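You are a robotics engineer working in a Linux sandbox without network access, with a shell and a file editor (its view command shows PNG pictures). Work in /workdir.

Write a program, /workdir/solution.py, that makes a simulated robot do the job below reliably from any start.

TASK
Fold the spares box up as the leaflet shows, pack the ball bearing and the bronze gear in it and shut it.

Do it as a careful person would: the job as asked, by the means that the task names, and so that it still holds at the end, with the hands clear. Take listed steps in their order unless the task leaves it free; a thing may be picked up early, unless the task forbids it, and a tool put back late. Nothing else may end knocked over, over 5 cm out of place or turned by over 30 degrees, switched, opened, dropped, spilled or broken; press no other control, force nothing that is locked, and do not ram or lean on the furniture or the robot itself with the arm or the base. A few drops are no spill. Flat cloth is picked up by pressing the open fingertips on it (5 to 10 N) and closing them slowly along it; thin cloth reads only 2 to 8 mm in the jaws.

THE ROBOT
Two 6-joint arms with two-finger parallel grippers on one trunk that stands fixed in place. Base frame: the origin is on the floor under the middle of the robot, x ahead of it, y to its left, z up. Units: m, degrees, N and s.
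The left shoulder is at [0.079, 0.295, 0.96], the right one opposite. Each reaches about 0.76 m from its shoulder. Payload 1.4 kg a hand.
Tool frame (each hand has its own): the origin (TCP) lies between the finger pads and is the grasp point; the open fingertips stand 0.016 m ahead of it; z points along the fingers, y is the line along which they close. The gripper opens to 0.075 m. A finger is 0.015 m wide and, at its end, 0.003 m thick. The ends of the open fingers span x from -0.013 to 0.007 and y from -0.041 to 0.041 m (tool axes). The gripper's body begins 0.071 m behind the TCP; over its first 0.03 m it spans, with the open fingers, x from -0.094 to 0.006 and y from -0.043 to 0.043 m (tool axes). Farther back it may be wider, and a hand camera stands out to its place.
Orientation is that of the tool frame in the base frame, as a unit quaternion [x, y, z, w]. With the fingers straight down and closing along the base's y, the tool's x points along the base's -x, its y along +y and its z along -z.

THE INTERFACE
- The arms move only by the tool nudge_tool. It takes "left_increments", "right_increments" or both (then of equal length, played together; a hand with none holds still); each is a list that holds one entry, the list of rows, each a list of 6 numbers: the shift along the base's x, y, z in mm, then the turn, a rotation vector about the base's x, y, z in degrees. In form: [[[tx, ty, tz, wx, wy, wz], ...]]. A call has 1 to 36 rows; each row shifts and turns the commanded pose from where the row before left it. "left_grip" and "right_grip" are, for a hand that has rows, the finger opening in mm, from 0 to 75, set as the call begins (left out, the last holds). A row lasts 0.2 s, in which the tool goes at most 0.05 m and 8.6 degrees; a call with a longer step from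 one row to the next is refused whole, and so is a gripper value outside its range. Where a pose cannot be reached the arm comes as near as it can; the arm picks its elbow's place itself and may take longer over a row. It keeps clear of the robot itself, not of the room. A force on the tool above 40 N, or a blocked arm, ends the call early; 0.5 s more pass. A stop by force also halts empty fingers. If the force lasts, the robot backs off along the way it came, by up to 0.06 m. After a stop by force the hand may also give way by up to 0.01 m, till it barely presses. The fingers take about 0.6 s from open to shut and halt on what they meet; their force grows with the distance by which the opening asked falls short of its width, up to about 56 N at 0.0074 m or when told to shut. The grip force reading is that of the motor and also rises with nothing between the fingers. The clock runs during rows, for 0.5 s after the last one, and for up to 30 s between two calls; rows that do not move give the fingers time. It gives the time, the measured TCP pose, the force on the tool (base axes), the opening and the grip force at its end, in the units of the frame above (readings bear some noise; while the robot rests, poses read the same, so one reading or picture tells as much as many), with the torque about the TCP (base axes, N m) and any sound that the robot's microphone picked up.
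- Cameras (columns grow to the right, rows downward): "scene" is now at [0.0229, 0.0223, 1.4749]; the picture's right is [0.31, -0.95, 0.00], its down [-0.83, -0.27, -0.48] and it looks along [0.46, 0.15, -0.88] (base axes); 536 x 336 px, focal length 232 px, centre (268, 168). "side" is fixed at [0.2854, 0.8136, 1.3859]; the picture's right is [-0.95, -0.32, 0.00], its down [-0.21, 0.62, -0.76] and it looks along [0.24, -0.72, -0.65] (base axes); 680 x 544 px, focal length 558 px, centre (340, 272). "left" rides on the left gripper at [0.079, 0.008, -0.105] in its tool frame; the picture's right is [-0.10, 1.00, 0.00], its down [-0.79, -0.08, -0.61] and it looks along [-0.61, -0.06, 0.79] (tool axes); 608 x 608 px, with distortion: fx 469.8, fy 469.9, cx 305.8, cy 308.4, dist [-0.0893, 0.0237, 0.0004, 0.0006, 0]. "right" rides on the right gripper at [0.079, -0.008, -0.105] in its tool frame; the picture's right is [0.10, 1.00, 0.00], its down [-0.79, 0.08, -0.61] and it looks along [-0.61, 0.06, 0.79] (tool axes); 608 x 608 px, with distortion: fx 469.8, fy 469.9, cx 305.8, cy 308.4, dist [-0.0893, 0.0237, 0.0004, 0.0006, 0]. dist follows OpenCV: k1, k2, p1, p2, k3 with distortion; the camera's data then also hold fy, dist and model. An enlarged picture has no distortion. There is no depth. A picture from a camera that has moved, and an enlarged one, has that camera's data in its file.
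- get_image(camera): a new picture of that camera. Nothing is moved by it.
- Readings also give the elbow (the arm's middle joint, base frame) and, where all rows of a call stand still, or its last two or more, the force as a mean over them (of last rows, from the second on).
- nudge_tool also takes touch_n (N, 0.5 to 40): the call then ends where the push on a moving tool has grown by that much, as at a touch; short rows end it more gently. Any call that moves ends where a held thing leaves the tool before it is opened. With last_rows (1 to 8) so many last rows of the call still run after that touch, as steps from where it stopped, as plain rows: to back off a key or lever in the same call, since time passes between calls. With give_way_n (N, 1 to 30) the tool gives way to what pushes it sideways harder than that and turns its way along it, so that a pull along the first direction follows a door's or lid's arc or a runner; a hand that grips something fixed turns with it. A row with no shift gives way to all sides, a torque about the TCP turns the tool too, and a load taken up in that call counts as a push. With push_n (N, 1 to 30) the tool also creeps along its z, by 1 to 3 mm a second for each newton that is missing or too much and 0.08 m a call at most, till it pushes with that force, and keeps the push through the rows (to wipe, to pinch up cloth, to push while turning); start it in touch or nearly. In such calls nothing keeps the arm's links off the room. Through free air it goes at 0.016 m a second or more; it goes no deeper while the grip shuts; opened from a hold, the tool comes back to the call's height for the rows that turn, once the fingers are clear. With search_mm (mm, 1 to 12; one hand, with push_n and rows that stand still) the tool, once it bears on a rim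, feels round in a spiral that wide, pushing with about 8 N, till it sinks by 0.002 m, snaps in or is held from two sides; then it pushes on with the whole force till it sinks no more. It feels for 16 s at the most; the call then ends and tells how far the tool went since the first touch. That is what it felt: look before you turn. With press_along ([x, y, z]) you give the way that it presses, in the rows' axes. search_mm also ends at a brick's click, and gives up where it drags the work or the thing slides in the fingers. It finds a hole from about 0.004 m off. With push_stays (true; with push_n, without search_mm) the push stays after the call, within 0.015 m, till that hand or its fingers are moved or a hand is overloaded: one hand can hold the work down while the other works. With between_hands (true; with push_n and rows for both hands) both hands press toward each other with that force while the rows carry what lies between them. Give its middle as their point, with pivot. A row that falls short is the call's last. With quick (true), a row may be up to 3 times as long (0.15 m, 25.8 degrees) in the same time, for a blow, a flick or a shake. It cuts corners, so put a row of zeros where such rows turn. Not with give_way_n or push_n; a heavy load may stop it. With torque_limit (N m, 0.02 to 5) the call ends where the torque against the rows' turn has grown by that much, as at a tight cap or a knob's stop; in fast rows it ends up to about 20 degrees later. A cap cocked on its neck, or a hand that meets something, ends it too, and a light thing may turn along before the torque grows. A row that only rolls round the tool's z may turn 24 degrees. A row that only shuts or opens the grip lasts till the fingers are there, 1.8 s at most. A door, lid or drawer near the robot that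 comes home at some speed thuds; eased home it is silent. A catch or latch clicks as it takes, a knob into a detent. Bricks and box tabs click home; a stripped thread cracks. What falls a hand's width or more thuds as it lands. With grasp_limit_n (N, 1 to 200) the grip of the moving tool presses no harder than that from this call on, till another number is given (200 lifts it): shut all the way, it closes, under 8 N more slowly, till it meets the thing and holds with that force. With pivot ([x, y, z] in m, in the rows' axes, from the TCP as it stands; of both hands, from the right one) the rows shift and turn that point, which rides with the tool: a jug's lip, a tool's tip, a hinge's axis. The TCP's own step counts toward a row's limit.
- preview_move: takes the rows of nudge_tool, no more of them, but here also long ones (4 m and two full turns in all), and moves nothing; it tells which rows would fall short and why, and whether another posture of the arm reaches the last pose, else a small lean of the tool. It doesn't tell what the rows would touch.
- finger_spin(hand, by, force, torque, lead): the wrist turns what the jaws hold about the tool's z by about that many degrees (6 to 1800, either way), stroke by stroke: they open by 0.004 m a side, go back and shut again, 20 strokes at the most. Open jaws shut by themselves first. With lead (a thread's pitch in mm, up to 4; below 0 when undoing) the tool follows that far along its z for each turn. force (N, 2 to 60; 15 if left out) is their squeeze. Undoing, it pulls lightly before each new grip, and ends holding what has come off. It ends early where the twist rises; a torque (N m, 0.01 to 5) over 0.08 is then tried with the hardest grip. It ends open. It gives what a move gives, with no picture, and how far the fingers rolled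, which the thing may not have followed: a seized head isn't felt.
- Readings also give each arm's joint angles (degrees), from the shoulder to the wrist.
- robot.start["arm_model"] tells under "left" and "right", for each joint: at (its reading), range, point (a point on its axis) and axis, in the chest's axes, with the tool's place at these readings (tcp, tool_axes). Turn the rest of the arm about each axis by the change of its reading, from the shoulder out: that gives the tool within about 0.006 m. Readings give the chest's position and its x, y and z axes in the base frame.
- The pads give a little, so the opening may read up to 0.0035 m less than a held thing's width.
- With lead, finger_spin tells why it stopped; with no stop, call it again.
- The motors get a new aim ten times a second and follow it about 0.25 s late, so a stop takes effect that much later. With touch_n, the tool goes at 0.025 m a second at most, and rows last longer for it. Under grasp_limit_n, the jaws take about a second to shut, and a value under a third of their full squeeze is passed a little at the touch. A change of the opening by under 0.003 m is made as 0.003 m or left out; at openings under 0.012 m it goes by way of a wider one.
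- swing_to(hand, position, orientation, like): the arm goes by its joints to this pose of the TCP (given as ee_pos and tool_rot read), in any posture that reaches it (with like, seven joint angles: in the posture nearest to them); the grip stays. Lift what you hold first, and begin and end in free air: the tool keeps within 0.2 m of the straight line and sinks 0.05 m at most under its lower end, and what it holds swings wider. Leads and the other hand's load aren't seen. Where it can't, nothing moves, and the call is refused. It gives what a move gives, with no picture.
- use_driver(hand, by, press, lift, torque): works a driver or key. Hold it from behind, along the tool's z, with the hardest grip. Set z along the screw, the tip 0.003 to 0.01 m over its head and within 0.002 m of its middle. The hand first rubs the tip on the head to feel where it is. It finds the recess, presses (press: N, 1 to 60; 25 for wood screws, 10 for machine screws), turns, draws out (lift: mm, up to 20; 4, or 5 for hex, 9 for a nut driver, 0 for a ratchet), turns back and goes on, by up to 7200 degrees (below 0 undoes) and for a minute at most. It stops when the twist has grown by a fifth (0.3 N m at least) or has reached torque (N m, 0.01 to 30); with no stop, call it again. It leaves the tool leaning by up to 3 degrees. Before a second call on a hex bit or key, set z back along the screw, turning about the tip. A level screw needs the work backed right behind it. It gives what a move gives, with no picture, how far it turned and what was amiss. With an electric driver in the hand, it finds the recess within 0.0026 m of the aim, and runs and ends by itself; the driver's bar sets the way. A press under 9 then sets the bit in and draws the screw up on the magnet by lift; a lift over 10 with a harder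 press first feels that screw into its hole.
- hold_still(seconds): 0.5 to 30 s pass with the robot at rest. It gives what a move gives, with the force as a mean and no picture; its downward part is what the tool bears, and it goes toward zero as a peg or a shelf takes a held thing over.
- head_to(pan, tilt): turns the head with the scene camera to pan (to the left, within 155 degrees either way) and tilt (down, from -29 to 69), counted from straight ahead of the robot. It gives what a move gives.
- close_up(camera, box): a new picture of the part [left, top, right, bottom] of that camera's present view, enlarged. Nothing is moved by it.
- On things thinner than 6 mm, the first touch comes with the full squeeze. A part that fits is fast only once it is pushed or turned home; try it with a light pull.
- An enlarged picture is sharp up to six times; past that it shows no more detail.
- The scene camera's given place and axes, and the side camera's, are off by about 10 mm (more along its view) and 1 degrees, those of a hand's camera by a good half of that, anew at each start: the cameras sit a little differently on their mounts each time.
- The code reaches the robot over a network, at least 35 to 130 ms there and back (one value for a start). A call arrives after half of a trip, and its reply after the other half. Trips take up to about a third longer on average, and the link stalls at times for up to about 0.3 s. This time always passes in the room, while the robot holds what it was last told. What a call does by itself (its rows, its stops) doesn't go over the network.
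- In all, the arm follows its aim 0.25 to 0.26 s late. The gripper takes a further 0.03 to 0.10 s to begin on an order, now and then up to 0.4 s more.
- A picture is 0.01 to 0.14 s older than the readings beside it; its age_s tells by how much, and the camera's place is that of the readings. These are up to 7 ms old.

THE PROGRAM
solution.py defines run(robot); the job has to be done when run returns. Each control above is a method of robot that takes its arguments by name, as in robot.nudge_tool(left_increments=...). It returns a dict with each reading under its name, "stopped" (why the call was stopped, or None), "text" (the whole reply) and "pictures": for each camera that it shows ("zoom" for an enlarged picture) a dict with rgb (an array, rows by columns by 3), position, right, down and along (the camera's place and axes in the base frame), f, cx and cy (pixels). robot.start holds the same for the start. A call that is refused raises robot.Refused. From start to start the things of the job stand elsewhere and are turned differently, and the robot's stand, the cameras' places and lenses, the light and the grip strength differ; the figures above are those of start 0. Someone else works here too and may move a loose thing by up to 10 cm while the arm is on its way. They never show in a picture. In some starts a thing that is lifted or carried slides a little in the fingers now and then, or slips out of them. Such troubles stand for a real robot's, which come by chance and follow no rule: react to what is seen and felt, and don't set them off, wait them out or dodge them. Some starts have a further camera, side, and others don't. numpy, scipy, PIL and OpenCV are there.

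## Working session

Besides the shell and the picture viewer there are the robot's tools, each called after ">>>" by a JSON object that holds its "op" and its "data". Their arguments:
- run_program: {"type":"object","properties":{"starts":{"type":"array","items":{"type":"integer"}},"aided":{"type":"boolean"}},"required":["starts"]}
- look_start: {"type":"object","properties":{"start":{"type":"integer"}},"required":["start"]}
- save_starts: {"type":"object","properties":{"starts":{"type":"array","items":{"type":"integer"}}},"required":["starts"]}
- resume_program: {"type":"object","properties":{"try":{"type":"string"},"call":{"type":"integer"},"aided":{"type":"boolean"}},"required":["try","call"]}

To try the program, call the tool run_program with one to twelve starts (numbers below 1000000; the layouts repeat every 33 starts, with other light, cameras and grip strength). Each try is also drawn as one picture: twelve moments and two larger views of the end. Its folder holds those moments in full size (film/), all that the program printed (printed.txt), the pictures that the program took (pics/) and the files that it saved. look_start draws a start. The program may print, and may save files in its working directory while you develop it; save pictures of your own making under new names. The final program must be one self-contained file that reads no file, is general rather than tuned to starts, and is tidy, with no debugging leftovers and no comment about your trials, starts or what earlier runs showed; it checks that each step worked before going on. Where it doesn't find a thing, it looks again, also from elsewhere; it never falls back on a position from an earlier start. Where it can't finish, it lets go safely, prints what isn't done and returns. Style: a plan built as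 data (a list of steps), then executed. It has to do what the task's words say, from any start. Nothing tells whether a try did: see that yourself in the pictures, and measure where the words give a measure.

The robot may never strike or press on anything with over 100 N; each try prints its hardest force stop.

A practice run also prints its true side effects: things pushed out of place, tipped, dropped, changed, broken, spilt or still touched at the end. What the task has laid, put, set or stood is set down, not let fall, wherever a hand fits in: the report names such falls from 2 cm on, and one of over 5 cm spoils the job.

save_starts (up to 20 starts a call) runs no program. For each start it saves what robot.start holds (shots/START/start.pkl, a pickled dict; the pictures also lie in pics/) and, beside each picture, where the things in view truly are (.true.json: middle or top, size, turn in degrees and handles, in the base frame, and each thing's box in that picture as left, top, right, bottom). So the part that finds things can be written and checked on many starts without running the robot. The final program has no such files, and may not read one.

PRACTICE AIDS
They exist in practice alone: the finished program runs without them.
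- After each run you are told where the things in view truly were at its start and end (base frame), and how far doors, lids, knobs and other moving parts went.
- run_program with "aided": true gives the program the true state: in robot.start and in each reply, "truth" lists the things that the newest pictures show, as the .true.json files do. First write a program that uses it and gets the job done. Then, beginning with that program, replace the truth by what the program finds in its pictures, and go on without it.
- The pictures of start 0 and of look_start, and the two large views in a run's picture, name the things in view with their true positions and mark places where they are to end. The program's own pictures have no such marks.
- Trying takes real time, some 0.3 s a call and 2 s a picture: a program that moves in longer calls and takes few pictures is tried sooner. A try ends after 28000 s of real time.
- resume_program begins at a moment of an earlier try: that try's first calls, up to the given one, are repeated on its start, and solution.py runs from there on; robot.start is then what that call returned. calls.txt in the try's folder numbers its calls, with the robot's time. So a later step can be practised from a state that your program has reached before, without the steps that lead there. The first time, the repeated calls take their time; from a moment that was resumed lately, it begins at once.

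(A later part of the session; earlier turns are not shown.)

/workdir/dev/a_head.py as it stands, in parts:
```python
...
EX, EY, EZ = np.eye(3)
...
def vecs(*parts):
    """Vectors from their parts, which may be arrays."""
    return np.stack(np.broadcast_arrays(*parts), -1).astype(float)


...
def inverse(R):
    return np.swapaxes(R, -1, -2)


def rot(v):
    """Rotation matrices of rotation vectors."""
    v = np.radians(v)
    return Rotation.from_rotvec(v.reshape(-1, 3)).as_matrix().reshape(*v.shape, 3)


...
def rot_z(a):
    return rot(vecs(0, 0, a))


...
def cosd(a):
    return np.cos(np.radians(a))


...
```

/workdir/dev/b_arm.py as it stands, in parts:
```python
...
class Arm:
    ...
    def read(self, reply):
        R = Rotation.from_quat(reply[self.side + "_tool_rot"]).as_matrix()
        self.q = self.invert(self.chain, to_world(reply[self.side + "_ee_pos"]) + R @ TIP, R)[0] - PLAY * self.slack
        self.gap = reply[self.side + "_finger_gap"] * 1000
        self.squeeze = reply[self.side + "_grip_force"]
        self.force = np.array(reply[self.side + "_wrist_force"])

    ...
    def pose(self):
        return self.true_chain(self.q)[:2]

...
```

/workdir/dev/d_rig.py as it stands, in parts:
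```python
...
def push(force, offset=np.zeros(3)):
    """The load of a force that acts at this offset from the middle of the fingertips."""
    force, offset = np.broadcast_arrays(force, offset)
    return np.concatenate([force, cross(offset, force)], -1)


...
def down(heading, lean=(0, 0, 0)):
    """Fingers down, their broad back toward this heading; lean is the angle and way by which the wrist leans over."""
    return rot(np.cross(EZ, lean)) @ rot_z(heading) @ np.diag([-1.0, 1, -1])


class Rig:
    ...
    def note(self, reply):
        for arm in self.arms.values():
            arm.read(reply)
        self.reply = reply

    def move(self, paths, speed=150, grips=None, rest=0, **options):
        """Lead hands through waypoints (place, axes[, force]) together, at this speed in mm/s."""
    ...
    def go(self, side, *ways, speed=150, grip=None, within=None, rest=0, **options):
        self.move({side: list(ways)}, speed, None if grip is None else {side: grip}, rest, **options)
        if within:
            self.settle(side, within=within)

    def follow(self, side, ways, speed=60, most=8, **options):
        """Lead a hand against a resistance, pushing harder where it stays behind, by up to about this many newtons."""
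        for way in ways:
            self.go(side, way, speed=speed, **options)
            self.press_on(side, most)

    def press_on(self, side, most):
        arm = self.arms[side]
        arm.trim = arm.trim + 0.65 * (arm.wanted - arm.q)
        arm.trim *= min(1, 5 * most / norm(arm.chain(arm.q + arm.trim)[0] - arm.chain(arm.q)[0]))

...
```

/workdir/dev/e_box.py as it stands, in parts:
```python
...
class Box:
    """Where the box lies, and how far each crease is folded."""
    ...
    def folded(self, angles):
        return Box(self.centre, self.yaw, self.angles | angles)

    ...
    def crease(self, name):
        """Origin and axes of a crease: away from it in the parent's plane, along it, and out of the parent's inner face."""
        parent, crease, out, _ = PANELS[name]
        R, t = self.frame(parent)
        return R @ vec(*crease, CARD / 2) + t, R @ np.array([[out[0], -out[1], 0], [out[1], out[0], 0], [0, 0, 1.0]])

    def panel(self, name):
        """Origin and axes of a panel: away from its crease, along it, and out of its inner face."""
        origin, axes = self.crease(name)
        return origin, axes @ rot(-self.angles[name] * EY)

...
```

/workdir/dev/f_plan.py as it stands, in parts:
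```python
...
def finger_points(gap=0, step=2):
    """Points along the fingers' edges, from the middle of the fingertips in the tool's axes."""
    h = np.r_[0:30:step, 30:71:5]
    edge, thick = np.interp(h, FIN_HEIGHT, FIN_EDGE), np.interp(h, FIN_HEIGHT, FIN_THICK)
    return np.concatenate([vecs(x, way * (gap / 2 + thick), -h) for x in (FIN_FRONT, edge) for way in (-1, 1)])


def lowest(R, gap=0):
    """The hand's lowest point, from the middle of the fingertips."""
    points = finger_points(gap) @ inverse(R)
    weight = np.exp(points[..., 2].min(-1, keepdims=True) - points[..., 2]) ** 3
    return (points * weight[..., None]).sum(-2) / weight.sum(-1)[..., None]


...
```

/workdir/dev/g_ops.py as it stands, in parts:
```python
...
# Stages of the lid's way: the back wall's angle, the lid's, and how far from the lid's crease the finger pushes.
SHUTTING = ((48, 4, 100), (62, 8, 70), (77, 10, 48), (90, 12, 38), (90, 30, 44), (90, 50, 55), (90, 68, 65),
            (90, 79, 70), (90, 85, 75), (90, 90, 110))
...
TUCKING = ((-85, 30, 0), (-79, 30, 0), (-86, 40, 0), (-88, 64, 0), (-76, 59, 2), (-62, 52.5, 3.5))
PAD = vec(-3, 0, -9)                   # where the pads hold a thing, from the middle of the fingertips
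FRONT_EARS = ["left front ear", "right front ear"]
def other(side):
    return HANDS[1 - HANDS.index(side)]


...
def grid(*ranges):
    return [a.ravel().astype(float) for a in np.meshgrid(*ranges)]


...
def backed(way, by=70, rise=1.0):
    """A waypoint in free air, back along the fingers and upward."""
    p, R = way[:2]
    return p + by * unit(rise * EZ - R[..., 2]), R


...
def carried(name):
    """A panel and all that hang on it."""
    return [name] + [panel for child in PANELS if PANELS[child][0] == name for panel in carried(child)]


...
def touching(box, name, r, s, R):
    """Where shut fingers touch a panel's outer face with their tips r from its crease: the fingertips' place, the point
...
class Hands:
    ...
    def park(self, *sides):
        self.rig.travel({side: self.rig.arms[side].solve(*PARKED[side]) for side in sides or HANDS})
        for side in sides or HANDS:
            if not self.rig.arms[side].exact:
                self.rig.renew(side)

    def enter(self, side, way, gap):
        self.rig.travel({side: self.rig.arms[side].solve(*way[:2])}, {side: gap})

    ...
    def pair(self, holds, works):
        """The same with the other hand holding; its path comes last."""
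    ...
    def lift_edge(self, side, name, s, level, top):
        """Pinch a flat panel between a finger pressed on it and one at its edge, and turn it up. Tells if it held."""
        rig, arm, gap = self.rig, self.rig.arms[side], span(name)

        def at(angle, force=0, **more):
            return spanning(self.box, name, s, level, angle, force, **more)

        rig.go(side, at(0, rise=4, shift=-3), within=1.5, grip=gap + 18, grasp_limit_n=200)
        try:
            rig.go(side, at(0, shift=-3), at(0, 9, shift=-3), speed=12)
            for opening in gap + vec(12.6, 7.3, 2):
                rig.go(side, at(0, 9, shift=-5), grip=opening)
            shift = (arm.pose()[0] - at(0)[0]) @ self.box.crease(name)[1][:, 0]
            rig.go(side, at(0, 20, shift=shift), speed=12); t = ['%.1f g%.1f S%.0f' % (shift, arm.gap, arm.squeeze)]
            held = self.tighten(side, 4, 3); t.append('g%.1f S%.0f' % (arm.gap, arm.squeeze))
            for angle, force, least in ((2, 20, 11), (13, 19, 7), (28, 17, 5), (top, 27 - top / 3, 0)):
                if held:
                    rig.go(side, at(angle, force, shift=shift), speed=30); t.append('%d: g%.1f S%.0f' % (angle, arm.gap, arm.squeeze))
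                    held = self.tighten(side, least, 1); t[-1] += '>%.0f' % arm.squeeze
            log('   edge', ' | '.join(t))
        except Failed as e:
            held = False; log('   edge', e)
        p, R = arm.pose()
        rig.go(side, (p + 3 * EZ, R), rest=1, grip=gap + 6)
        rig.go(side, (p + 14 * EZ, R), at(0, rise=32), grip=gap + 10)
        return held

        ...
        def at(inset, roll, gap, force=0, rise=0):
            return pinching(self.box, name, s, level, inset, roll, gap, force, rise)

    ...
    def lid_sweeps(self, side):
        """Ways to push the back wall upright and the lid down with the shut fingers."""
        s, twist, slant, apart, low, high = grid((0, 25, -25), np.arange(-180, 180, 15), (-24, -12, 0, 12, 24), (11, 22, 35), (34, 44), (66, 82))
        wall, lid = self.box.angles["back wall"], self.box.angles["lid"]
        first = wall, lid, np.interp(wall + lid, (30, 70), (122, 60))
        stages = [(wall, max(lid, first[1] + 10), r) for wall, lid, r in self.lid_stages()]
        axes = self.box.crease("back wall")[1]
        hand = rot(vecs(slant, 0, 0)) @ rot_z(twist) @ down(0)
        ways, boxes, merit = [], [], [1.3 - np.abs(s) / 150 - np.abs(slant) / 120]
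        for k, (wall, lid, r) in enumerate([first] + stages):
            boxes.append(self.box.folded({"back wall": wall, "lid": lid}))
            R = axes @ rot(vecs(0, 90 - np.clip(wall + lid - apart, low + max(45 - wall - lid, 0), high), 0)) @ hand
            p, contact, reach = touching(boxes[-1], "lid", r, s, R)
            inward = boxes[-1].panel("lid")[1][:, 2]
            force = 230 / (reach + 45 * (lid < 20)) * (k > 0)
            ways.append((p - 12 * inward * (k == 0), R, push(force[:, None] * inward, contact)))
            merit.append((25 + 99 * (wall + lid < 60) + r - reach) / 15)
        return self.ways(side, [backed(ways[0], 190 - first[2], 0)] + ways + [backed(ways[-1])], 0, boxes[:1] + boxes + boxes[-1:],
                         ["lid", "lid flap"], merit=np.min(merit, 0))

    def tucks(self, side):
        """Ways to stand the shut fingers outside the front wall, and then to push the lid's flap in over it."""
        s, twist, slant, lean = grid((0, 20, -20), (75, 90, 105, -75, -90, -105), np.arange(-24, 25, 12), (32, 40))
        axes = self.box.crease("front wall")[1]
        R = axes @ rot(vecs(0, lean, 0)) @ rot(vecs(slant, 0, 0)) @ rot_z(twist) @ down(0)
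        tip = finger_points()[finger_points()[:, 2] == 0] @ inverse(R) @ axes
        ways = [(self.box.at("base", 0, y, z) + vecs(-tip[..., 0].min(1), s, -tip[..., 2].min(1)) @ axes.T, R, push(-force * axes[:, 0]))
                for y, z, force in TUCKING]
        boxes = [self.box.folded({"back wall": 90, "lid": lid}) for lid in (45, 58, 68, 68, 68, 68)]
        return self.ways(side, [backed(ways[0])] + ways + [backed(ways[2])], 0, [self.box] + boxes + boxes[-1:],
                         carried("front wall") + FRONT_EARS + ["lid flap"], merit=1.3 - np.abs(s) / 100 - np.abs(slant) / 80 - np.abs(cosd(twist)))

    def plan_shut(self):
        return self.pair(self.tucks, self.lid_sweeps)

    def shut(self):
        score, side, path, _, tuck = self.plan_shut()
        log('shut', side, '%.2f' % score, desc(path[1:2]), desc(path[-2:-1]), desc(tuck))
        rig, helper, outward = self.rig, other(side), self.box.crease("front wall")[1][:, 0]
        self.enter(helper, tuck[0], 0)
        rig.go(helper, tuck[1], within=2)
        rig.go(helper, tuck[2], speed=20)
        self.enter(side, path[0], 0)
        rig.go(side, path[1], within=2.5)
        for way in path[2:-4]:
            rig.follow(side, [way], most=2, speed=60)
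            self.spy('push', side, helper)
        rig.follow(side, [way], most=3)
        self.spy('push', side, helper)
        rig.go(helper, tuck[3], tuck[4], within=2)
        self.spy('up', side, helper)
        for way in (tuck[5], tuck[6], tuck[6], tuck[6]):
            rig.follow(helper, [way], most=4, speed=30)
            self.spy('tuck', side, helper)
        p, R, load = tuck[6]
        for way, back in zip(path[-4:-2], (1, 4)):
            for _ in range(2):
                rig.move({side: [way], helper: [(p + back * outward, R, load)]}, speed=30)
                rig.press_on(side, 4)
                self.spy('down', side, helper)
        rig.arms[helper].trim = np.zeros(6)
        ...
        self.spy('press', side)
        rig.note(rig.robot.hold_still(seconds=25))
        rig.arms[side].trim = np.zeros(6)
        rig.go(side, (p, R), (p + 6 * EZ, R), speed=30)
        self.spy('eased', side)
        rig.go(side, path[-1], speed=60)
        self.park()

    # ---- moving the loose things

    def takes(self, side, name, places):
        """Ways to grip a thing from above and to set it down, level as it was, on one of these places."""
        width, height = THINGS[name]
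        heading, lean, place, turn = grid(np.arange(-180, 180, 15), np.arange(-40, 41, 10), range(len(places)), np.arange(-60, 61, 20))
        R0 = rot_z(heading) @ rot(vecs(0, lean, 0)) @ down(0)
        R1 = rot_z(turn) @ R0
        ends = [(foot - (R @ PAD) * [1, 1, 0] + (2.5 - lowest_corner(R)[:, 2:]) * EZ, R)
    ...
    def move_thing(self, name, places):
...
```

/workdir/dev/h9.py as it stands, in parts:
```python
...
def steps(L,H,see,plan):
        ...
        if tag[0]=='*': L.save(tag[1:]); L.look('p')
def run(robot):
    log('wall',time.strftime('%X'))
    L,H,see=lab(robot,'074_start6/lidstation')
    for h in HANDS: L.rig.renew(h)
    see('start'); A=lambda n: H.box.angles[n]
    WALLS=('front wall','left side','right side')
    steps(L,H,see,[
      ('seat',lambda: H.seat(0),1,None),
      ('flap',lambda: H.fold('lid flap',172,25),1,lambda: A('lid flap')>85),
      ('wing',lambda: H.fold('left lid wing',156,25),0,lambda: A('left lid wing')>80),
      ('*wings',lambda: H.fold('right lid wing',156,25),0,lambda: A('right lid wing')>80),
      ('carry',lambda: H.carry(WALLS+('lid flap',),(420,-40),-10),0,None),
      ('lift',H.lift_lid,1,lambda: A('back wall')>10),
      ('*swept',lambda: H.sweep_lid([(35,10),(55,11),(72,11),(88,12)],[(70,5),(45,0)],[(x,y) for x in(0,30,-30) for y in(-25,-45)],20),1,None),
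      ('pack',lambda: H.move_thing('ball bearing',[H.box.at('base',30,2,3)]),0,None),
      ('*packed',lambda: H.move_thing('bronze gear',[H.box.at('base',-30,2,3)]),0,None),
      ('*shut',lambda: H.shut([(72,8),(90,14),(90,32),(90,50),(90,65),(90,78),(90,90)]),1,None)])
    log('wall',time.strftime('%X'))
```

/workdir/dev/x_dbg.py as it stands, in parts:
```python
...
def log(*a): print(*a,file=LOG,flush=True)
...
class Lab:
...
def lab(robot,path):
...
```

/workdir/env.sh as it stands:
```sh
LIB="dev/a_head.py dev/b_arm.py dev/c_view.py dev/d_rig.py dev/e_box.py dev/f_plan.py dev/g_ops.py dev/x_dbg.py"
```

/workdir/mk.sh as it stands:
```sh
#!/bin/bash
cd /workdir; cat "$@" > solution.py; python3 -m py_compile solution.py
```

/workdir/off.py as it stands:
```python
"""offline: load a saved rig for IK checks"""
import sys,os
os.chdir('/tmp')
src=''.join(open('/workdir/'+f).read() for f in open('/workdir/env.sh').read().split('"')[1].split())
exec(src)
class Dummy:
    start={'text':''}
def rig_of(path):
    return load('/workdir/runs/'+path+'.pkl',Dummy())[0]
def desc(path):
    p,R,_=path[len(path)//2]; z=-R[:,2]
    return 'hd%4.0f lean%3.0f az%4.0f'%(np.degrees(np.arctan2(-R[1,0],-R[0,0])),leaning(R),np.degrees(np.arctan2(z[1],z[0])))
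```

```bash
cd /workdir; ./L2 | cut -c1-250
```

```text
wall 11:00:38
924 2089 w32 start box [493, -164, 2] 30.0 
pinch left lid wing left 52 0.89 hd -61 lean  9 az 148
   edge 0.3 g39.5 S8 | g39.5 S8 | 2: g39.5 S7>18 | 13: g37.2 S14>14 | 28: g35.7 S6>6 | 52: g35.0 S0>0
940 2116 w65 stroke box [493, -165, 2] 30.0  LW 12
   edge 0.0 g39.1 S5 | g39.1 S5 | 2: g39.1 S4>12 | 13: g36.9 S9>9 | 28: g35.7 S5>5 | 52: g32.7 S4>4
958 2142 w98 stroke box [493, -165, 2] 31.0  LW 31
fold left lid wing right 1.02 hd -58 lean 24 az-120 hd -15 lean  0 az-180
969 2166.7 h00 before R p[-111.3  210.2    5.1] e[1.2 0.1 0.4] F[-0.1  0.5  1. ] g0.0 box [493, -165, 2] 31.0  LW 31
972 2168.6 h01 push R p[-98.9 211.9  15.4] e[1.6 1.8 2.5] F[-2.5 -0.8 -1.5] g0.0 box [493, -165, 2] 31.0  LW 41
975 2170.4 h02 push R p[-83.3 212.4  27.4] e[7.6 2.4 6.6] F[-4.  -0.8 -5.4] g0.0 box [493, -165, 2] 31.0  LW 70
978 2172.3 h03 push R p[-76.  212.1  28.3] e[3.4 2.2 2.6] F[-5.8 -3.1  0.4] g0.0 box [493, -164, 2] 31.0  LW 82
981 2174.0 h04 push R p[-67.3 211.6  28.3] e[2.6 2.  0.8] F[-6.1 -2.   1.4] g0.0 box [493, -164, 2] 31.0  LW 99
984 2175.7 h05 push R p[-62.2 208.5  22.9] e[-1.1 -1.4 -2.7] F[-5.5 -2.7  2.2] g0.0 box [493, -164, 2] 31.0  LW 114
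987 2177.4 h06 push R p[-55.4 208.4  18.4] e[-1.9 -1.8 -2.1] F[-4.5 -1.7  4.5] g0.0 box [493, -164, 2] 31.0  LW 134
990 2179.0 h07 push R p[-50.6 208.3  10.7] e[-2.3 -2.  -2.2] F[-3.1 -1.3  4.7] g0.0 box [493, -164, 2] 31.0  LW 157
994 2203.1 h08 dwelt R p[-50.6 208.7  11. ] e[-2.3 -1.6 -1.8] F[-3.  -1.   2.4] g0.0 box [493, -164, 2] 31.0  LW 157
1000 2218 w221 wing box [493, -164, 2] 31.0  LW 94
pinch right lid wing left 52 0.94 hd -59 lean  6 az  74
   edge -1.4 g38.8 S1 | g36.5 S5 | 2: g36.5 S5>9 | 13: g34.2 S8>8 | 28: g33.8 S7>7 | 52: g31.9 S0>0
1017 2246 w260 stroke box [493, -164, 2] 30.0  RW 7 LW 94
   edge -1.4 g39.1 S2 | g33.8 S7 | 2: g33.8 S7>13 | 13: g31.2 S13>13 | 28: g31.2 S12>12 | 52: g31.2 S13>13
1038 2276 w303 stroke box [492, -165, 2] 30.0  RW 28 LW 94
fold right lid wing left 1.02 hd  44 lean 24 az 120 hd -16 lean 12 az-150
1063 2349 w402 wings box [492, -165, 2] 30.0  RW 98 LW 94
pinch lid flap right 44 0.64 hd  31 lean  9 az-179
   edge -0.7 g36.9 S2 | g35.0 S6 | 2: g35.0 S5>10 | 13: g32.7 S9>9 | 28: g32.7 S10>10 | 44: g32.3 S9>9
1086 2384 w445 stroke box [492, -166, 2] 30.0  FLAP 16 RW 98 LW 94
   ## STOPPED stopped in row 2 (right hand): the held thing left the tool; the commanded pose is now the measured one
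   edge a move was stopped: stopped in row 2 (right hand): the held thing left the tool; the commanded pose is now the measured one
1100 2401 w467 stroke box [493, -167, 1] 29.0  FLAP 13 RW 98 LW 94
   ## STOPPED stopped in row 2 (right hand): the held thing left the tool; the commanded pose is now the measured one
   edge a move was stopped: stopped in row 2 (right hand): the held thing left the tool; the commanded pose is now the measured one
1118 2424 w494 stroke box [492, -166, 1] 29.0  FLAP 14 RW 98 LW 94
   ## STOPPED stopped in row 2 (right hand): the held thing left the tool; the commanded pose is now the measured one
   edge a move was stopped: stopped in row 2 (right hand): the held thing left the tool; the commanded pose is now the measured one
1135 2445 w520 stroke box [491, -165, 1] 29.0  FLAP 14 RW 98 LW 94
   ## STOPPED stopped in row 2 (right hand): the held thing left the tool; the commanded pose is now the measured one
   edge a move was stopped: stopped in row 2 (right hand): the held thing left the tool; the commanded pose is now the measured one
1152 2467 w546 stroke box [492, -168, 1] 29.0  FLAP 13 RW 98 LW 94
   ## STOPPED stopped in row 1 (right hand): the held thing left the tool; the commanded pose is now the measured one
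   edge a move was stopped: stopped in row 1 (right hand): the held thing left the tool; the commanded pose is now the measured one
1170 2490 w574 stroke box [492, -168, 1] 29.0  FLAP 17 RW 98 LW 94
   ## STOPPED stopped in row 2 (right hand): the held thing left the tool; the commanded pose is now the measured one
   edge a move was stopped: stopped in row 2 (right hand): the held thing left the tool; the commanded pose is now the measured one
1191 2516 w604 stroke box [492, -167, 1] 29.0  FLAP 17 RW 98 LW 94
   ## STOPPED stopped in row 4 (right hand): the held thing left the tool; the commanded pose is now the measured one
   edge a move was stopped: stopped in row 4 (right hand): the held thing left the tool; the commanded pose is now the measured one
1207 2536 w633 stroke box [491, -166, 1] 28.0  FLAP 17 RW 98 LW 94
fold lid flap left 0.92 hd  58 lean 24 az 120 hd 135 lean  0 az-180
1221 2565.9 h09 before L p[  2.1 312.2   4.3] e[-1.9  3.2  1.2] F[-4.7 10.1 18.1] g0.0 box [491, -166, 2] 28.0  FLAP 17 RW 98 LW 94
1224 2567.8 h10 push L p[  5.4 299.2  15.2] e[ 1.4 -0.1  3.3] F[-2.9  4.9 -1.1] g0.0 box [492, -166, 2] 28.0  FLAP 27 RW 98 LW 94
1227 2569.4 h11 push L p[  5.5 295.5  20.6] e[1.4 2.  1.4] F[-4.2  8.   0.8] g0.0 box [492, -166, 2] 28.0  FLAP 36 RW 98 LW 94
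1230 2571.1 h12 push L p[  5.3 288.5  27.5] e[1.2 2.4 3.7] F[-4.9  8.5  4.8] g0.0 box [492, -166, 2] 28.0  FLAP 58 RW 98 LW 94
1233 2572.8 h13 push L p[  5.3 262.9  31.8] e[  1.3 -14.5   6.2] F[-2.4  3.8  1.3] g0.0 box [492, -166, 2] 28.0  FLAP 101 RW 98 LW 94
1236 2574.5 h14 push L p[  6.6 256.2  30.5] e[  2.5 -12.7   4.6] F[-2.8  3.7  1.1] g0.0 box [492, -166, 2] 28.0  FLAP 114 RW 98 LW 94
1239 2576.1 h15 push L p[  6.3 254.4  29.3] e[ 2.2 -6.8  2.4] F[-2.1  1.9  2.4] g0.0 box [492, -166, 2] 28.0  FLAP 119 RW 98 LW 94
1243 2579.2 h16 dwelt L p[  4.9 259.7  26.3] e[ 0.8 -1.5 -0.5] F[-0.8  0.4  1.9] g0.0 box [492, -166, 2] 28.0  FLAP 113 RW 98 LW 94
1250 2595 w718 *flap box [492, -166, 2] 28.0  FLAP 64 RW 98 LW 94
== saved flap at call 1250
1251 2594.7 h17 p box [492, -166, 2] 28.0  FLAP 64 RW 98? LW 94
carry right 1.22
1261 2616 w748 carry box [421, -41, 2] -10.0  FLAP 64 RW 98 LW 94
lift lid 74 left 0.89 hd   5 lean 40 az 135 hd -27 lean 42 az-152 hd -15 lean  0 az-180
1270 2634.0 h18 lift L p[-20.7 256.9  80.2] e[ 1.3 -0.6 -0.8] F[-1.4  0.  -2.9] g1.9 box [422, -41, 1] -10.0  BW 12 LID 9 FLAP 55 RW 98 LW 94
1272 2636.2 h19 lift L p[-20.7 221.8 136.3] e[ 1.3 -0.5 -0.8] F[ 0.   1.5 -2.9] g1.9 box [422, -41, 1] -10.0  BW 29 LID 13 FLAP 48 RW 97 LW 94
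1274 2638.4 h20 lift L p[-20.2 167.2 179.3] e[ 1.8 -3.4  1.1] F[-1.6  2.2 -0.5] g1.9 box [422, -41, 1] -10.0  BW 50 LID 13 FLAP 40 RW 97 LW 94
1276 2640.7 h21 lift L p[-19.4 104.9 200.2] e[ 2.6 -3.6  0.4] F[-1.3  3.3  0.6] g1.9 box [422, -41, 1] -10.0  BW 70 LID 12 FLAP 37 RW 97 LW 94
1285 2669 w851 lift box [422, -41, 1] -10.0  BW 34 FLAP 63 RW 97 LW 94
take ball bearing right 1.18 hd -15 lean 10 az 165 hd -15 lean 10 az 165
1303 2700 w903 pack box [422, -41, 1] -10.0  BW 34 FLAP 63 RW 97 LW 94
take bronze gear right 1.33 hd -15 lean  0 az-180 hd -15 lean  0 az-180
   ## STOPPED stopped in row 5 (right hand): the held thing left the tool; the commanded pose is now the measured one
FAILED ^^^^^^^^^^^^^^^^^^^^^^^^^^^^^^^^^^^^
  File "solution.py", line 501, in stopped
    raise (Slipped if slipped else Failed)("a move was stopped: " + reason)
<run_path>.Slipped: a move was stopped: stopped in row 5 (right hand): the held thing left the tool; the commanded pose is now the measured one

1312 2712.6 h22 f L p[-195.5  342.7  190.8] e[-0.9  0.   0.8] F[0.3 0.6 2. ] g30.0 R p[ -23.8 -365.2   69.7] e[0. 0. 0.] F[0.2 0.4 0.8] g0.0 box [422, -41, 1] -10.0  BW 34 FLAP 63 RW 97 LW 94
1322 2724 w932 *packed box [422, -41, 1] -10.0  BW 34 FLAP 63 RW 97 LW 94
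== saved packed at call 1322
1323 2724.3 h23 p box [422, -41, 1] -10.0  BW 34 FLAP 63 RW 97 LW 94
shut left 1.23 hd  45 lean 46 az  97 hd  50 lean 27 az 108 hd -10 lean 40 az-100
1331 2741.5 h24 push L p[  2.  163.7 117.1] e[ 0.5 -2.4  1.3] F[ 2.1  0.7 -0.4] g0.0 R p[  5.9 -80.   31.6] e[ 5.9  0.9 -0. ] F[-1.4 -1.4  0.7] g0.0 box [422, -41, 1] -10.0  BW 54 LID 3 FLAP 63 RW 97 LW 94
1333 2743.5 h25 push L p[  1.6 123.8 109. ] e[-0.1 -2.3  3.4] F[ 2.2  0.9 -0.3] g0.0 R p[  6.  -80.   31.5] e[ 6.   0.9 -0.1] F[-0.8 -1.4  0.3] g0.0 box [422, -41, 1] -10.0  BW 66 LID 5 FLAP 63 RW 97 LW 94
1335 2745.4 h26 push L p[ 1.6 93.5 94.4] e[-0.1 -2.8  1.4] F[ 0.2  1.7 -1.5] g0.0 R p[  6.1 -80.2  31.4] e[ 6.1  0.7 -0.2] F[-1.4 -1.1  0.7] g0.0 box [422, -41, 1] -10.0  BW 81 LID 6 FLAP 63 RW 97 LW 94
1337 2747.1 h27 push L p[ 2.6 76.7 84.7] e[ 0.9  1.  -0.5] F[-1.   1.8 -0.3] g0.0 R p[  6.2 -80.2  31.2] e[ 6.2  0.7 -0.4] F[-1.5 -1.3  0.7] g0.0 box [422, -41, 1] -10.0  BW 91 LID 9 FLAP 63 RW 97 LW 94
1339 2748.7 h28 push L p[ 1.1 64.  82.1] e[-1.2  4.5 -5.4] F[-1.4  4.9  0.5] g0.0 R p[  6.3 -80.6  30.4] e[ 6.3  0.3 -1.2] F[-1.3 -2.9  0.8] g0.0 box [422, -42, 1] -10.0  BW 91 LID 25 FLAP 63 RW 97 LW 94
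1341 2750.3 h29 push L p[ 0.1 45.2 75.4] e[-2.6  8.3 -9.4] F[-1.5  4.5  0.6] g0.0 R p[  7.  -81.4  29.5] e[ 7.  -0.5 -2.1] F[-1.6 -2.2  0. ] g0.0 box [421, -42, 1] -9.0  BW 91 LID 51 FLAP 63 RW 97 LW 94
1343 2751.9 h30 push L p[-0.4 22.2 68. ] e[-2.4  5.  -5.1] F[-2.8  2.1  1.9] g0.0 R p[  7.1 -81.5  29.3] e[ 7.1 -0.6 -2.3] F[-0.5 -1.2  0.7] g0.0 box [420, -42, 1] -9.0  BW 91 LID 70 FLAP 63 RW 97 LW 94
1345 2753.4 h31 push L p[ 0.1 21.5 67.2] e[-1.9  4.3 -5.9] F[-2.7  2.7  1.6] g0.0 R p[  7.2 -81.5  29.3] e[ 7.2 -0.6 -2.3] F[-1.6 -2.4  0.7] g0.0 box [420, -42, 1] -9.0  BW 91 LID 71 FLAP 63 RW 97 LW 94
1349 2757.3 h32 up L p[ 1.4 19.4 69.1] e[-0.6  2.1 -4.1] F[-1.6  2.8  1.8] g0.0 R p[  0.7 -89.8  66.1] e[0.7 0.1 0.5] F[ 1.3 -0.8  0.9] g0.0 box [421, -45, 1] -9.0  BW 91 LID 69 FLAP 62 RW 97 LW 94
1351 2759.1 h33 tuck L p[ 1.5 19.2 69.2] e[-0.4  1.9 -4. ] F[-2.3  4.4  4.4] g0.0 R p[  0.5 -79.5  58.5] e[ 0.5 -1.6 -2.1] F[-2.2 -3.4 -0.8] g0.0 box [421, -45, 1] -9.0  BW 91 LID 69 FLAP 81 RW 97 LW 94
1353 2761.0 h34 tuck L p[ 1.5 19.2 69.5] e[-0.5  1.9 -3.7] F[-2.3  4.2  3.5] g0.0 R p[  0.2 -61.4  54.2] e[0.2 2.5 0.1] F[-2.2 -1.5 -1.3] g0.0 box [421, -45, 1] -9.0  BW 91 LID 69 FLAP 111 RW 97 LW 94
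1355 2762.4 h35 tuck L p[ 1.6 19.2 69.6] e[-0.4  1.9 -3.6] F[-2.1  4.3  3.7] g0.0 R p[  0.3 -61.3  54.2] e[0.3 2.7 0.1] F[-0.9 -1.9 -1. ] g0.0 box [421, -45, 1] -9.0  BW 91 LID 69 FLAP 111 RW 97 LW 94
1357 2763.8 h36 tuck L p[ 1.7 19.1 69.6] e[-0.2  1.8 -3.5] F[-1.9  3.8  2.5] g0.0 R p[  0.5 -61.3  54.2] e[0.5 2.6 0.1] F[-1.5 -1.6 -0.2] g0.0 box [421, -45, 1] -9.0  BW 91 LID 69 FLAP 112 RW 97 LW 94
1359 2765.7 h37 down L p[ 3.8 13.3 68.8] e[3.1 4.9 6.3] F[-0.4  4.3  4.4] g0.0 R p[  2.7 -65.7  52.6] e[ 2.7 -0.8 -1.5] F[ 1.  -1.  -3.2] g0.0 box [423, -50, 1] -9.0  BW 91 LID 69 FLAP 111 RW 97 LW 94
1361 2767.1 h38 down L p[ 4.8  8.1 68.6] e[ 4.1 -0.4  6.1] F[0.3 3.8 7. ] g0.0 R p[  2.8 -66.2  52.5] e[ 2.8 -1.3 -1.6] F[ 0.4 -0.7 -2.5] g0.0 box [423, -55, 1] -10.0  BW 91 LID 69 FLAP 117 RW 97 LW 94
1363 2768.8 h39 down L p[ 6.4 -0.2 67. ] e[ 6.3 -2.4 10.6] F[-2.9  5.7  8.2] g0.0 R p[  2.3 -71.2  49.9] e[ 2.3 -3.3 -4.2] F[ 2.4 -1.4 -3.7] g0.0 box [423, -63, 1] -11.0  BW 91 LID 70 FLAP 122 RW 97 LW 94
1365 2770.2 h40 down L p[ 6.4 -0.7 66.5] e[ 6.3 -2.9 10.1] F[-2.3  5.4  8.9] g0.0 R p[  2.2 -71.3  49.9] e[ 2.2 -3.4 -4.2] F[ 3.2 -1.5 -5.2] g0.0 box [423, -64, 1] -11.0  BW 91 LID 71 FLAP 123 RW 97 LW 94
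1368 2774.2 h41 slid L p[  0.3 -35.6  48.4] e[ 0.5 -2.2 -1.9] F[-2.   4.3  6.6] g0.0 box [416, -91, 1] -9.0  BW 91 LID 92 FLAP 88 RW 97 LW 94
1370 2776.0 h42 press L p[ -2.6 -34.3  45.7] e[-2.4 -0.9 -4.7] F[-1.   2.9 14.6] g0.0 box [416, -92, 1] -9.0  BW 91 LID 92 FLAP 88 RW 97 LW 94
1373 2804.0 h43 eased L p[  1.  -35.   54.9] e[ 1.2 -1.6 -1.5] F[ 0.1 -0.2 -1.4] g0.0 box [416, -92, 1] -9.0  BW 88 LID 93 FLAP 87 RW 97 LW 94
1377 2811 w1107 *shut box [416, -92, 1] -9.0  BW 88 LID 93 FLAP 87 RW 97 LW 94
== saved shut at call 1377
1378 2811.4 h44 p box [416, -92, 1] -9.0  BW 88 LID 93 FLAP 87 RW 97 LW 94
1381 2822 w1119 end box [416, -92, 1] -9.0  BW 88 LID 93 FLAP 87 RW 97 LW 94
wall 11:18:49
```

```bash
cd /workdir; . ./env.sh
python3 - <<'E'
s=open('dev/g_ops.py').read()
a=s.index('    def tucks'); b=s.index('    # ---- moving the loose things')
s=s[:a]+'''    def tucks(self, side):
        """Ways to stand the shut fingers outside the front wall, and then to push the lid's flap in over it."""
        s, twist, slant, lean = grid((0, 20, -20), (75, 90, 105, -75, -90, -105), np.arange(-24, 25, 12), (28, 34, 40))
        axes = self.box.crease("front wall")[1]
        R = axes @ rot(vecs(0, lean, 0)) @ rot(vecs(slant, 0, 0)) @ rot_z(twist) @ down(0)
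        tip = finger_points()[finger_points()[:, 2] == 0] @ inverse(R) @ axes
        ways = [(self.box.at("base", 0, y, z) + vecs(-tip[..., 0].min(1), s, -tip[..., 2].min(1)) @ axes.T, R)
                for y, z in ((-86, 33), (-79, 33), (-104, 45), (-104, 100))]
        boxes = [self.box.folded({"back wall": 90.5, "lid": lid}) for lid in (45, 66, 66, 66)]
        rest = min(self.box.angles["lid flap"], 85)
        for lid, flap in ((66, rest - 20), (66, rest + 12), (66, 102), (76, 105)):
            boxes.append(self.box.folded({"back wall": 90.5, "lid": lid, "lid flap": max(flap, rest)}))
            box = boxes[-1].folded({"lid flap": flap})
            p, contact, _ = touching(box, "lid flap", 27, -s, R)
            ways.append((p, R, push(np.clip((flap - rest) / 9, 0, 4.5) * box.panel("lid flap")[1][:, 2], contact)))
        return self.ways(side, [backed(ways[0])] + ways + [backed(ways[-1], 90, 0)], 0, [self.box] + boxes + boxes[-1:],
                         carried("front wall") + FRONT_EARS + ["lid", "lid flap"],
                         merit=1.3 - np.abs(s) / 100 - np.abs(slant) / 80 - np.abs(cosd(twist)) - (lean - 28) / 100)

    def plan_shut(self):
        return self.pair(self.tucks, self.lid_sweeps)

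    def shut(self):
        score, side, path, _, tuck = self.plan_shut()
        log('shut', side, '%.2f' % score, desc(path[1:2]), desc(path[-2:-1]), desc(tuck))
        rig, helper, outward = self.rig, other(side), self.box.crease("front wall")[1][:, 0]
        arm = rig.arms[side]
        self.enter(helper, tuck[0], 0)
        rig.go(helper, tuck[1], within=2)
        rig.go(helper, tuck[2], speed=20)
        self.enter(side, path[0], 0)
        rig.go(side, path[1], within=2.5)
        for way in path[2:-4] + path[-5:-4]:
            rig.follow(side, [way], most=2, speed=60)
            self.spy('push', side, helper)
        rig.go(helper, *tuck[3:6], within=2)
        self.spy('up', side, helper)
        for way in (tuck[6], tuck[7], tuck[7]):
            rig.follow(helper, [way], most=3, speed=30)
            self.spy('tuck', side, helper)
        rig.move({side: [path[-4]], helper: [tuck[8]]}, speed=30)
        self.spy('both', side, helper)
        p, R, load = path[-3]
        for force in (2, 5, 8, 11):
            rig.press_on(helper, 3)
            rig.move({side: [(p, R, load + push(-force * EZ, lowest(R)))], helper: [tuck[8]]}, speed=30)
            self.spy('down', side, helper)
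            if arm.pose()[0][2] < p[2] + 2:
                break
        rig.arms[helper].trim = np.zeros(6)
        rig.go(helper, (tuck[8][0] + 15 * outward + 3 * EZ, tuck[8][1]), tuck[-1])
        self.spy('out', side)
        p, R, load = path[-2]
        rig.go(side, (p, R, load), (p, R, load + push(-8 * EZ, lowest(R))), speed=25)
        self.spy('press', side)
        rig.note(rig.robot.hold_still(seconds=25))
        arm.trim = np.zeros(6)
        rig.go(side, (p, R), (p + 6 * EZ, R), path[-1], speed=60)
        self.park()

'''+s[b:]
a=s.index('SHUTTING = '); b=s.index('PAD = vec')
s=s[:a]+'''SHUTTING = ((48, 4, 100), (62, 8, 70), (77, 10, 48), (90, 12, 38), (90, 30, 44), (90, 50, 58), (90, 61, 80), (90, 66, 105),
            (90, 76, 105), (90, 80, 105), (90, 90, 105))
'''+s[b:]
s=s.replace("(34, 44), (66, 82))","(34, 44), (56, 68, 82))")
s=s.replace("""            held = False; log('   edge', e)""","""            held = False; log('   edge', e, ' | '.join(t))""").replace("""grip=gap + 18, grasp_limit_n=200)
        try:""","""grip=gap + 18, grasp_limit_n=200); t = []
        try:""")
open('dev/g_ops.py','w').write(s)
s=open('dev/h9.py').read()
a=s.index('def run(robot)')
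s=s[:a]+'''def run(robot):
    log('wall',time.strftime('%X'))
    L,H,see=lab(robot,'079_start6/packed')
    see('start'); A=lambda n: H.box.angles[n]
    steps(L,H,see,[
      ('*packed',lambda: H.move_thing('bronze gear',[H.box.at('base',-30,2,3)]),0,None),
      ('*shut',H.shut,1,lambda: A('lid')>80)])
    L.robot.hold_still(seconds=30); see('end')
    log('wall',time.strftime('%X'))
'''
open('dev/h14.py','w').write(s)
E
cat > /tmp/o2.py <<'E'
exec(open('/workdir/off.py').read())
import time
L=Lab(Dummy(),'079_start6/packed'); H=Hands(L.rig,L.box)
def show(tag,r):
    print(tag,'%.2f'%r[0],r[1],*([desc(r[2][1:2]),desc(r[2][-4:-3]),desc(r[4])] if r[2] else []),flush=True)
r=H.plan_shut(); show('',r)
for p,R,l in r[2]+r[4]: print('   ',rot_z(H.box.yaw).T@(p-H.box.centre),desc([(p,R,l)]),l[:3])
A=L.box.angles
for c,yaw in(((424,-42),-10),((420,-20),0),((420,-60),-25),((440,-60),15),((380,-30),-10),((460,-30),-10)):
    H.box=Box(c,yaw,A); show('%s %s'%(c,yaw),H.plan_shut())
E
python3 /tmp/o2.py; ./mk.sh $LIB dev/h14.py
```

```text
 1.23 left hd  45 lean 46 az  97 hd  50 lean 25 az 110 hd -10 lean 28 az-100
    [-13.8 277.5 118.3] hd  45 lean 46 az  97 [0. 0. 0.]
    [  1.5 226.7  67. ] hd  45 lean 46 az  97 [-0. -0.  0.]
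    [  1.5 166.1 115.8] hd  39 lean 57 az  94 [-0.2 -1.3  0.8]
    [  1.7 126.  105.7] hd  41 lean 54 az  95 [-0.3 -1.8  0.6]
    [ 1.7 96.3 92.9] hd  47 lean 39 az  99 [-0.4 -2.3  0.1]
    [ 1.7 75.8 85.2] hd  50 lean 26 az 108 [-0.5 -2.5 -0.5]
    [ 2.2 59.7 87.6] hd  50 lean 25 az 110 [-0.7 -4.  -2.4]
    [ 2.7 34.7 86.8] hd  50 lean 25 az 110 [-0.4 -2.3 -2.8]
    [ 2.6  8.2 88. ] hd  50 lean 25 az 110 [-0.2 -1.3 -2.4]
    [  2.3 -18.2  91.7] hd  50 lean 25 az 110 [-0.2 -0.9 -2. ]
    [  1.3 -24.7  74.1] hd  50 lean 25 az 110 [-0.1 -0.5 -2.1]
    [  0.8 -26.3  67.3] hd  50 lean 25 az 110 [-0.1 -0.4 -2.2]
    [ -0.1 -28.4  50.1] hd  50 lean 25 az 110 [-0.  -0.  -2.3]
    [ -7.5 -15.3 118.5] hd  50 lean 25 az 110 [0. 0. 0.]
    [   0.  -105.1  102.1] hd -10 lean 28 az-100 [0. 0. 0.]
    [ -0.  -88.2  34.2] hd -10 lean 28 az-100 [0. 0. 0.]
    [  0.  -81.2  34.2] hd -10 lean 28 az-100 [0. 0. 0.]
    [   0.  -106.2   46.2] hd -10 lean 28 az-100 [0. 0. 0.]
    [   0.  -106.2  101.2] hd -10 lean 28 az-100 [0. 0. 0.]
    [  0.4 -81.   96.4] hd -10 lean 28 az-100 [ 0.  0. -0.]
    [  0.4 -73.7  84. ] hd -10 lean 28 az-100 [ 0.2  1.  -0.8]
    [ -0.1 -63.6  77.7] hd -10 lean 28 az-100 [ 0.7  4.2 -0.9]
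    [ -1.3 -65.8  52.8] hd -10 lean 28 az-100 [0.8 4.4 0.1]
    [  -1.3 -108.   132.2] hd -10 lean 28 az-100 [0. 0. 0.]
(424, -42) -10 1.23 left hd  45 lean 46 az  97 hd  50 lean 25 az 110 hd -10 lean 28 az-100
(420, -20) 0 1.17 left hd  55 lean 46 az 107 hd  60 lean 25 az 120 hd  -0 lean 28 az -90
(420, -60) -25 0.96 left hd  22 lean 50 az  97 hd  25 lean 32 az 115 hd -25 lean 28 az-115
(440, -60) 15 1.11 left hd  50 lean 45 az 105 hd  55 lean 34 az 105 hd   9 lean 30 az -99
(380, -30) -10 1.23 left hd  45 lean 46 az  97 hd  50 lean 25 az 110 hd -10 lean 28 az-100
(460, -30) -10 1.21 left hd  45 lean 46 az  97 hd  50 lean 25 az 110 hd -10 lean 28 az-100
```

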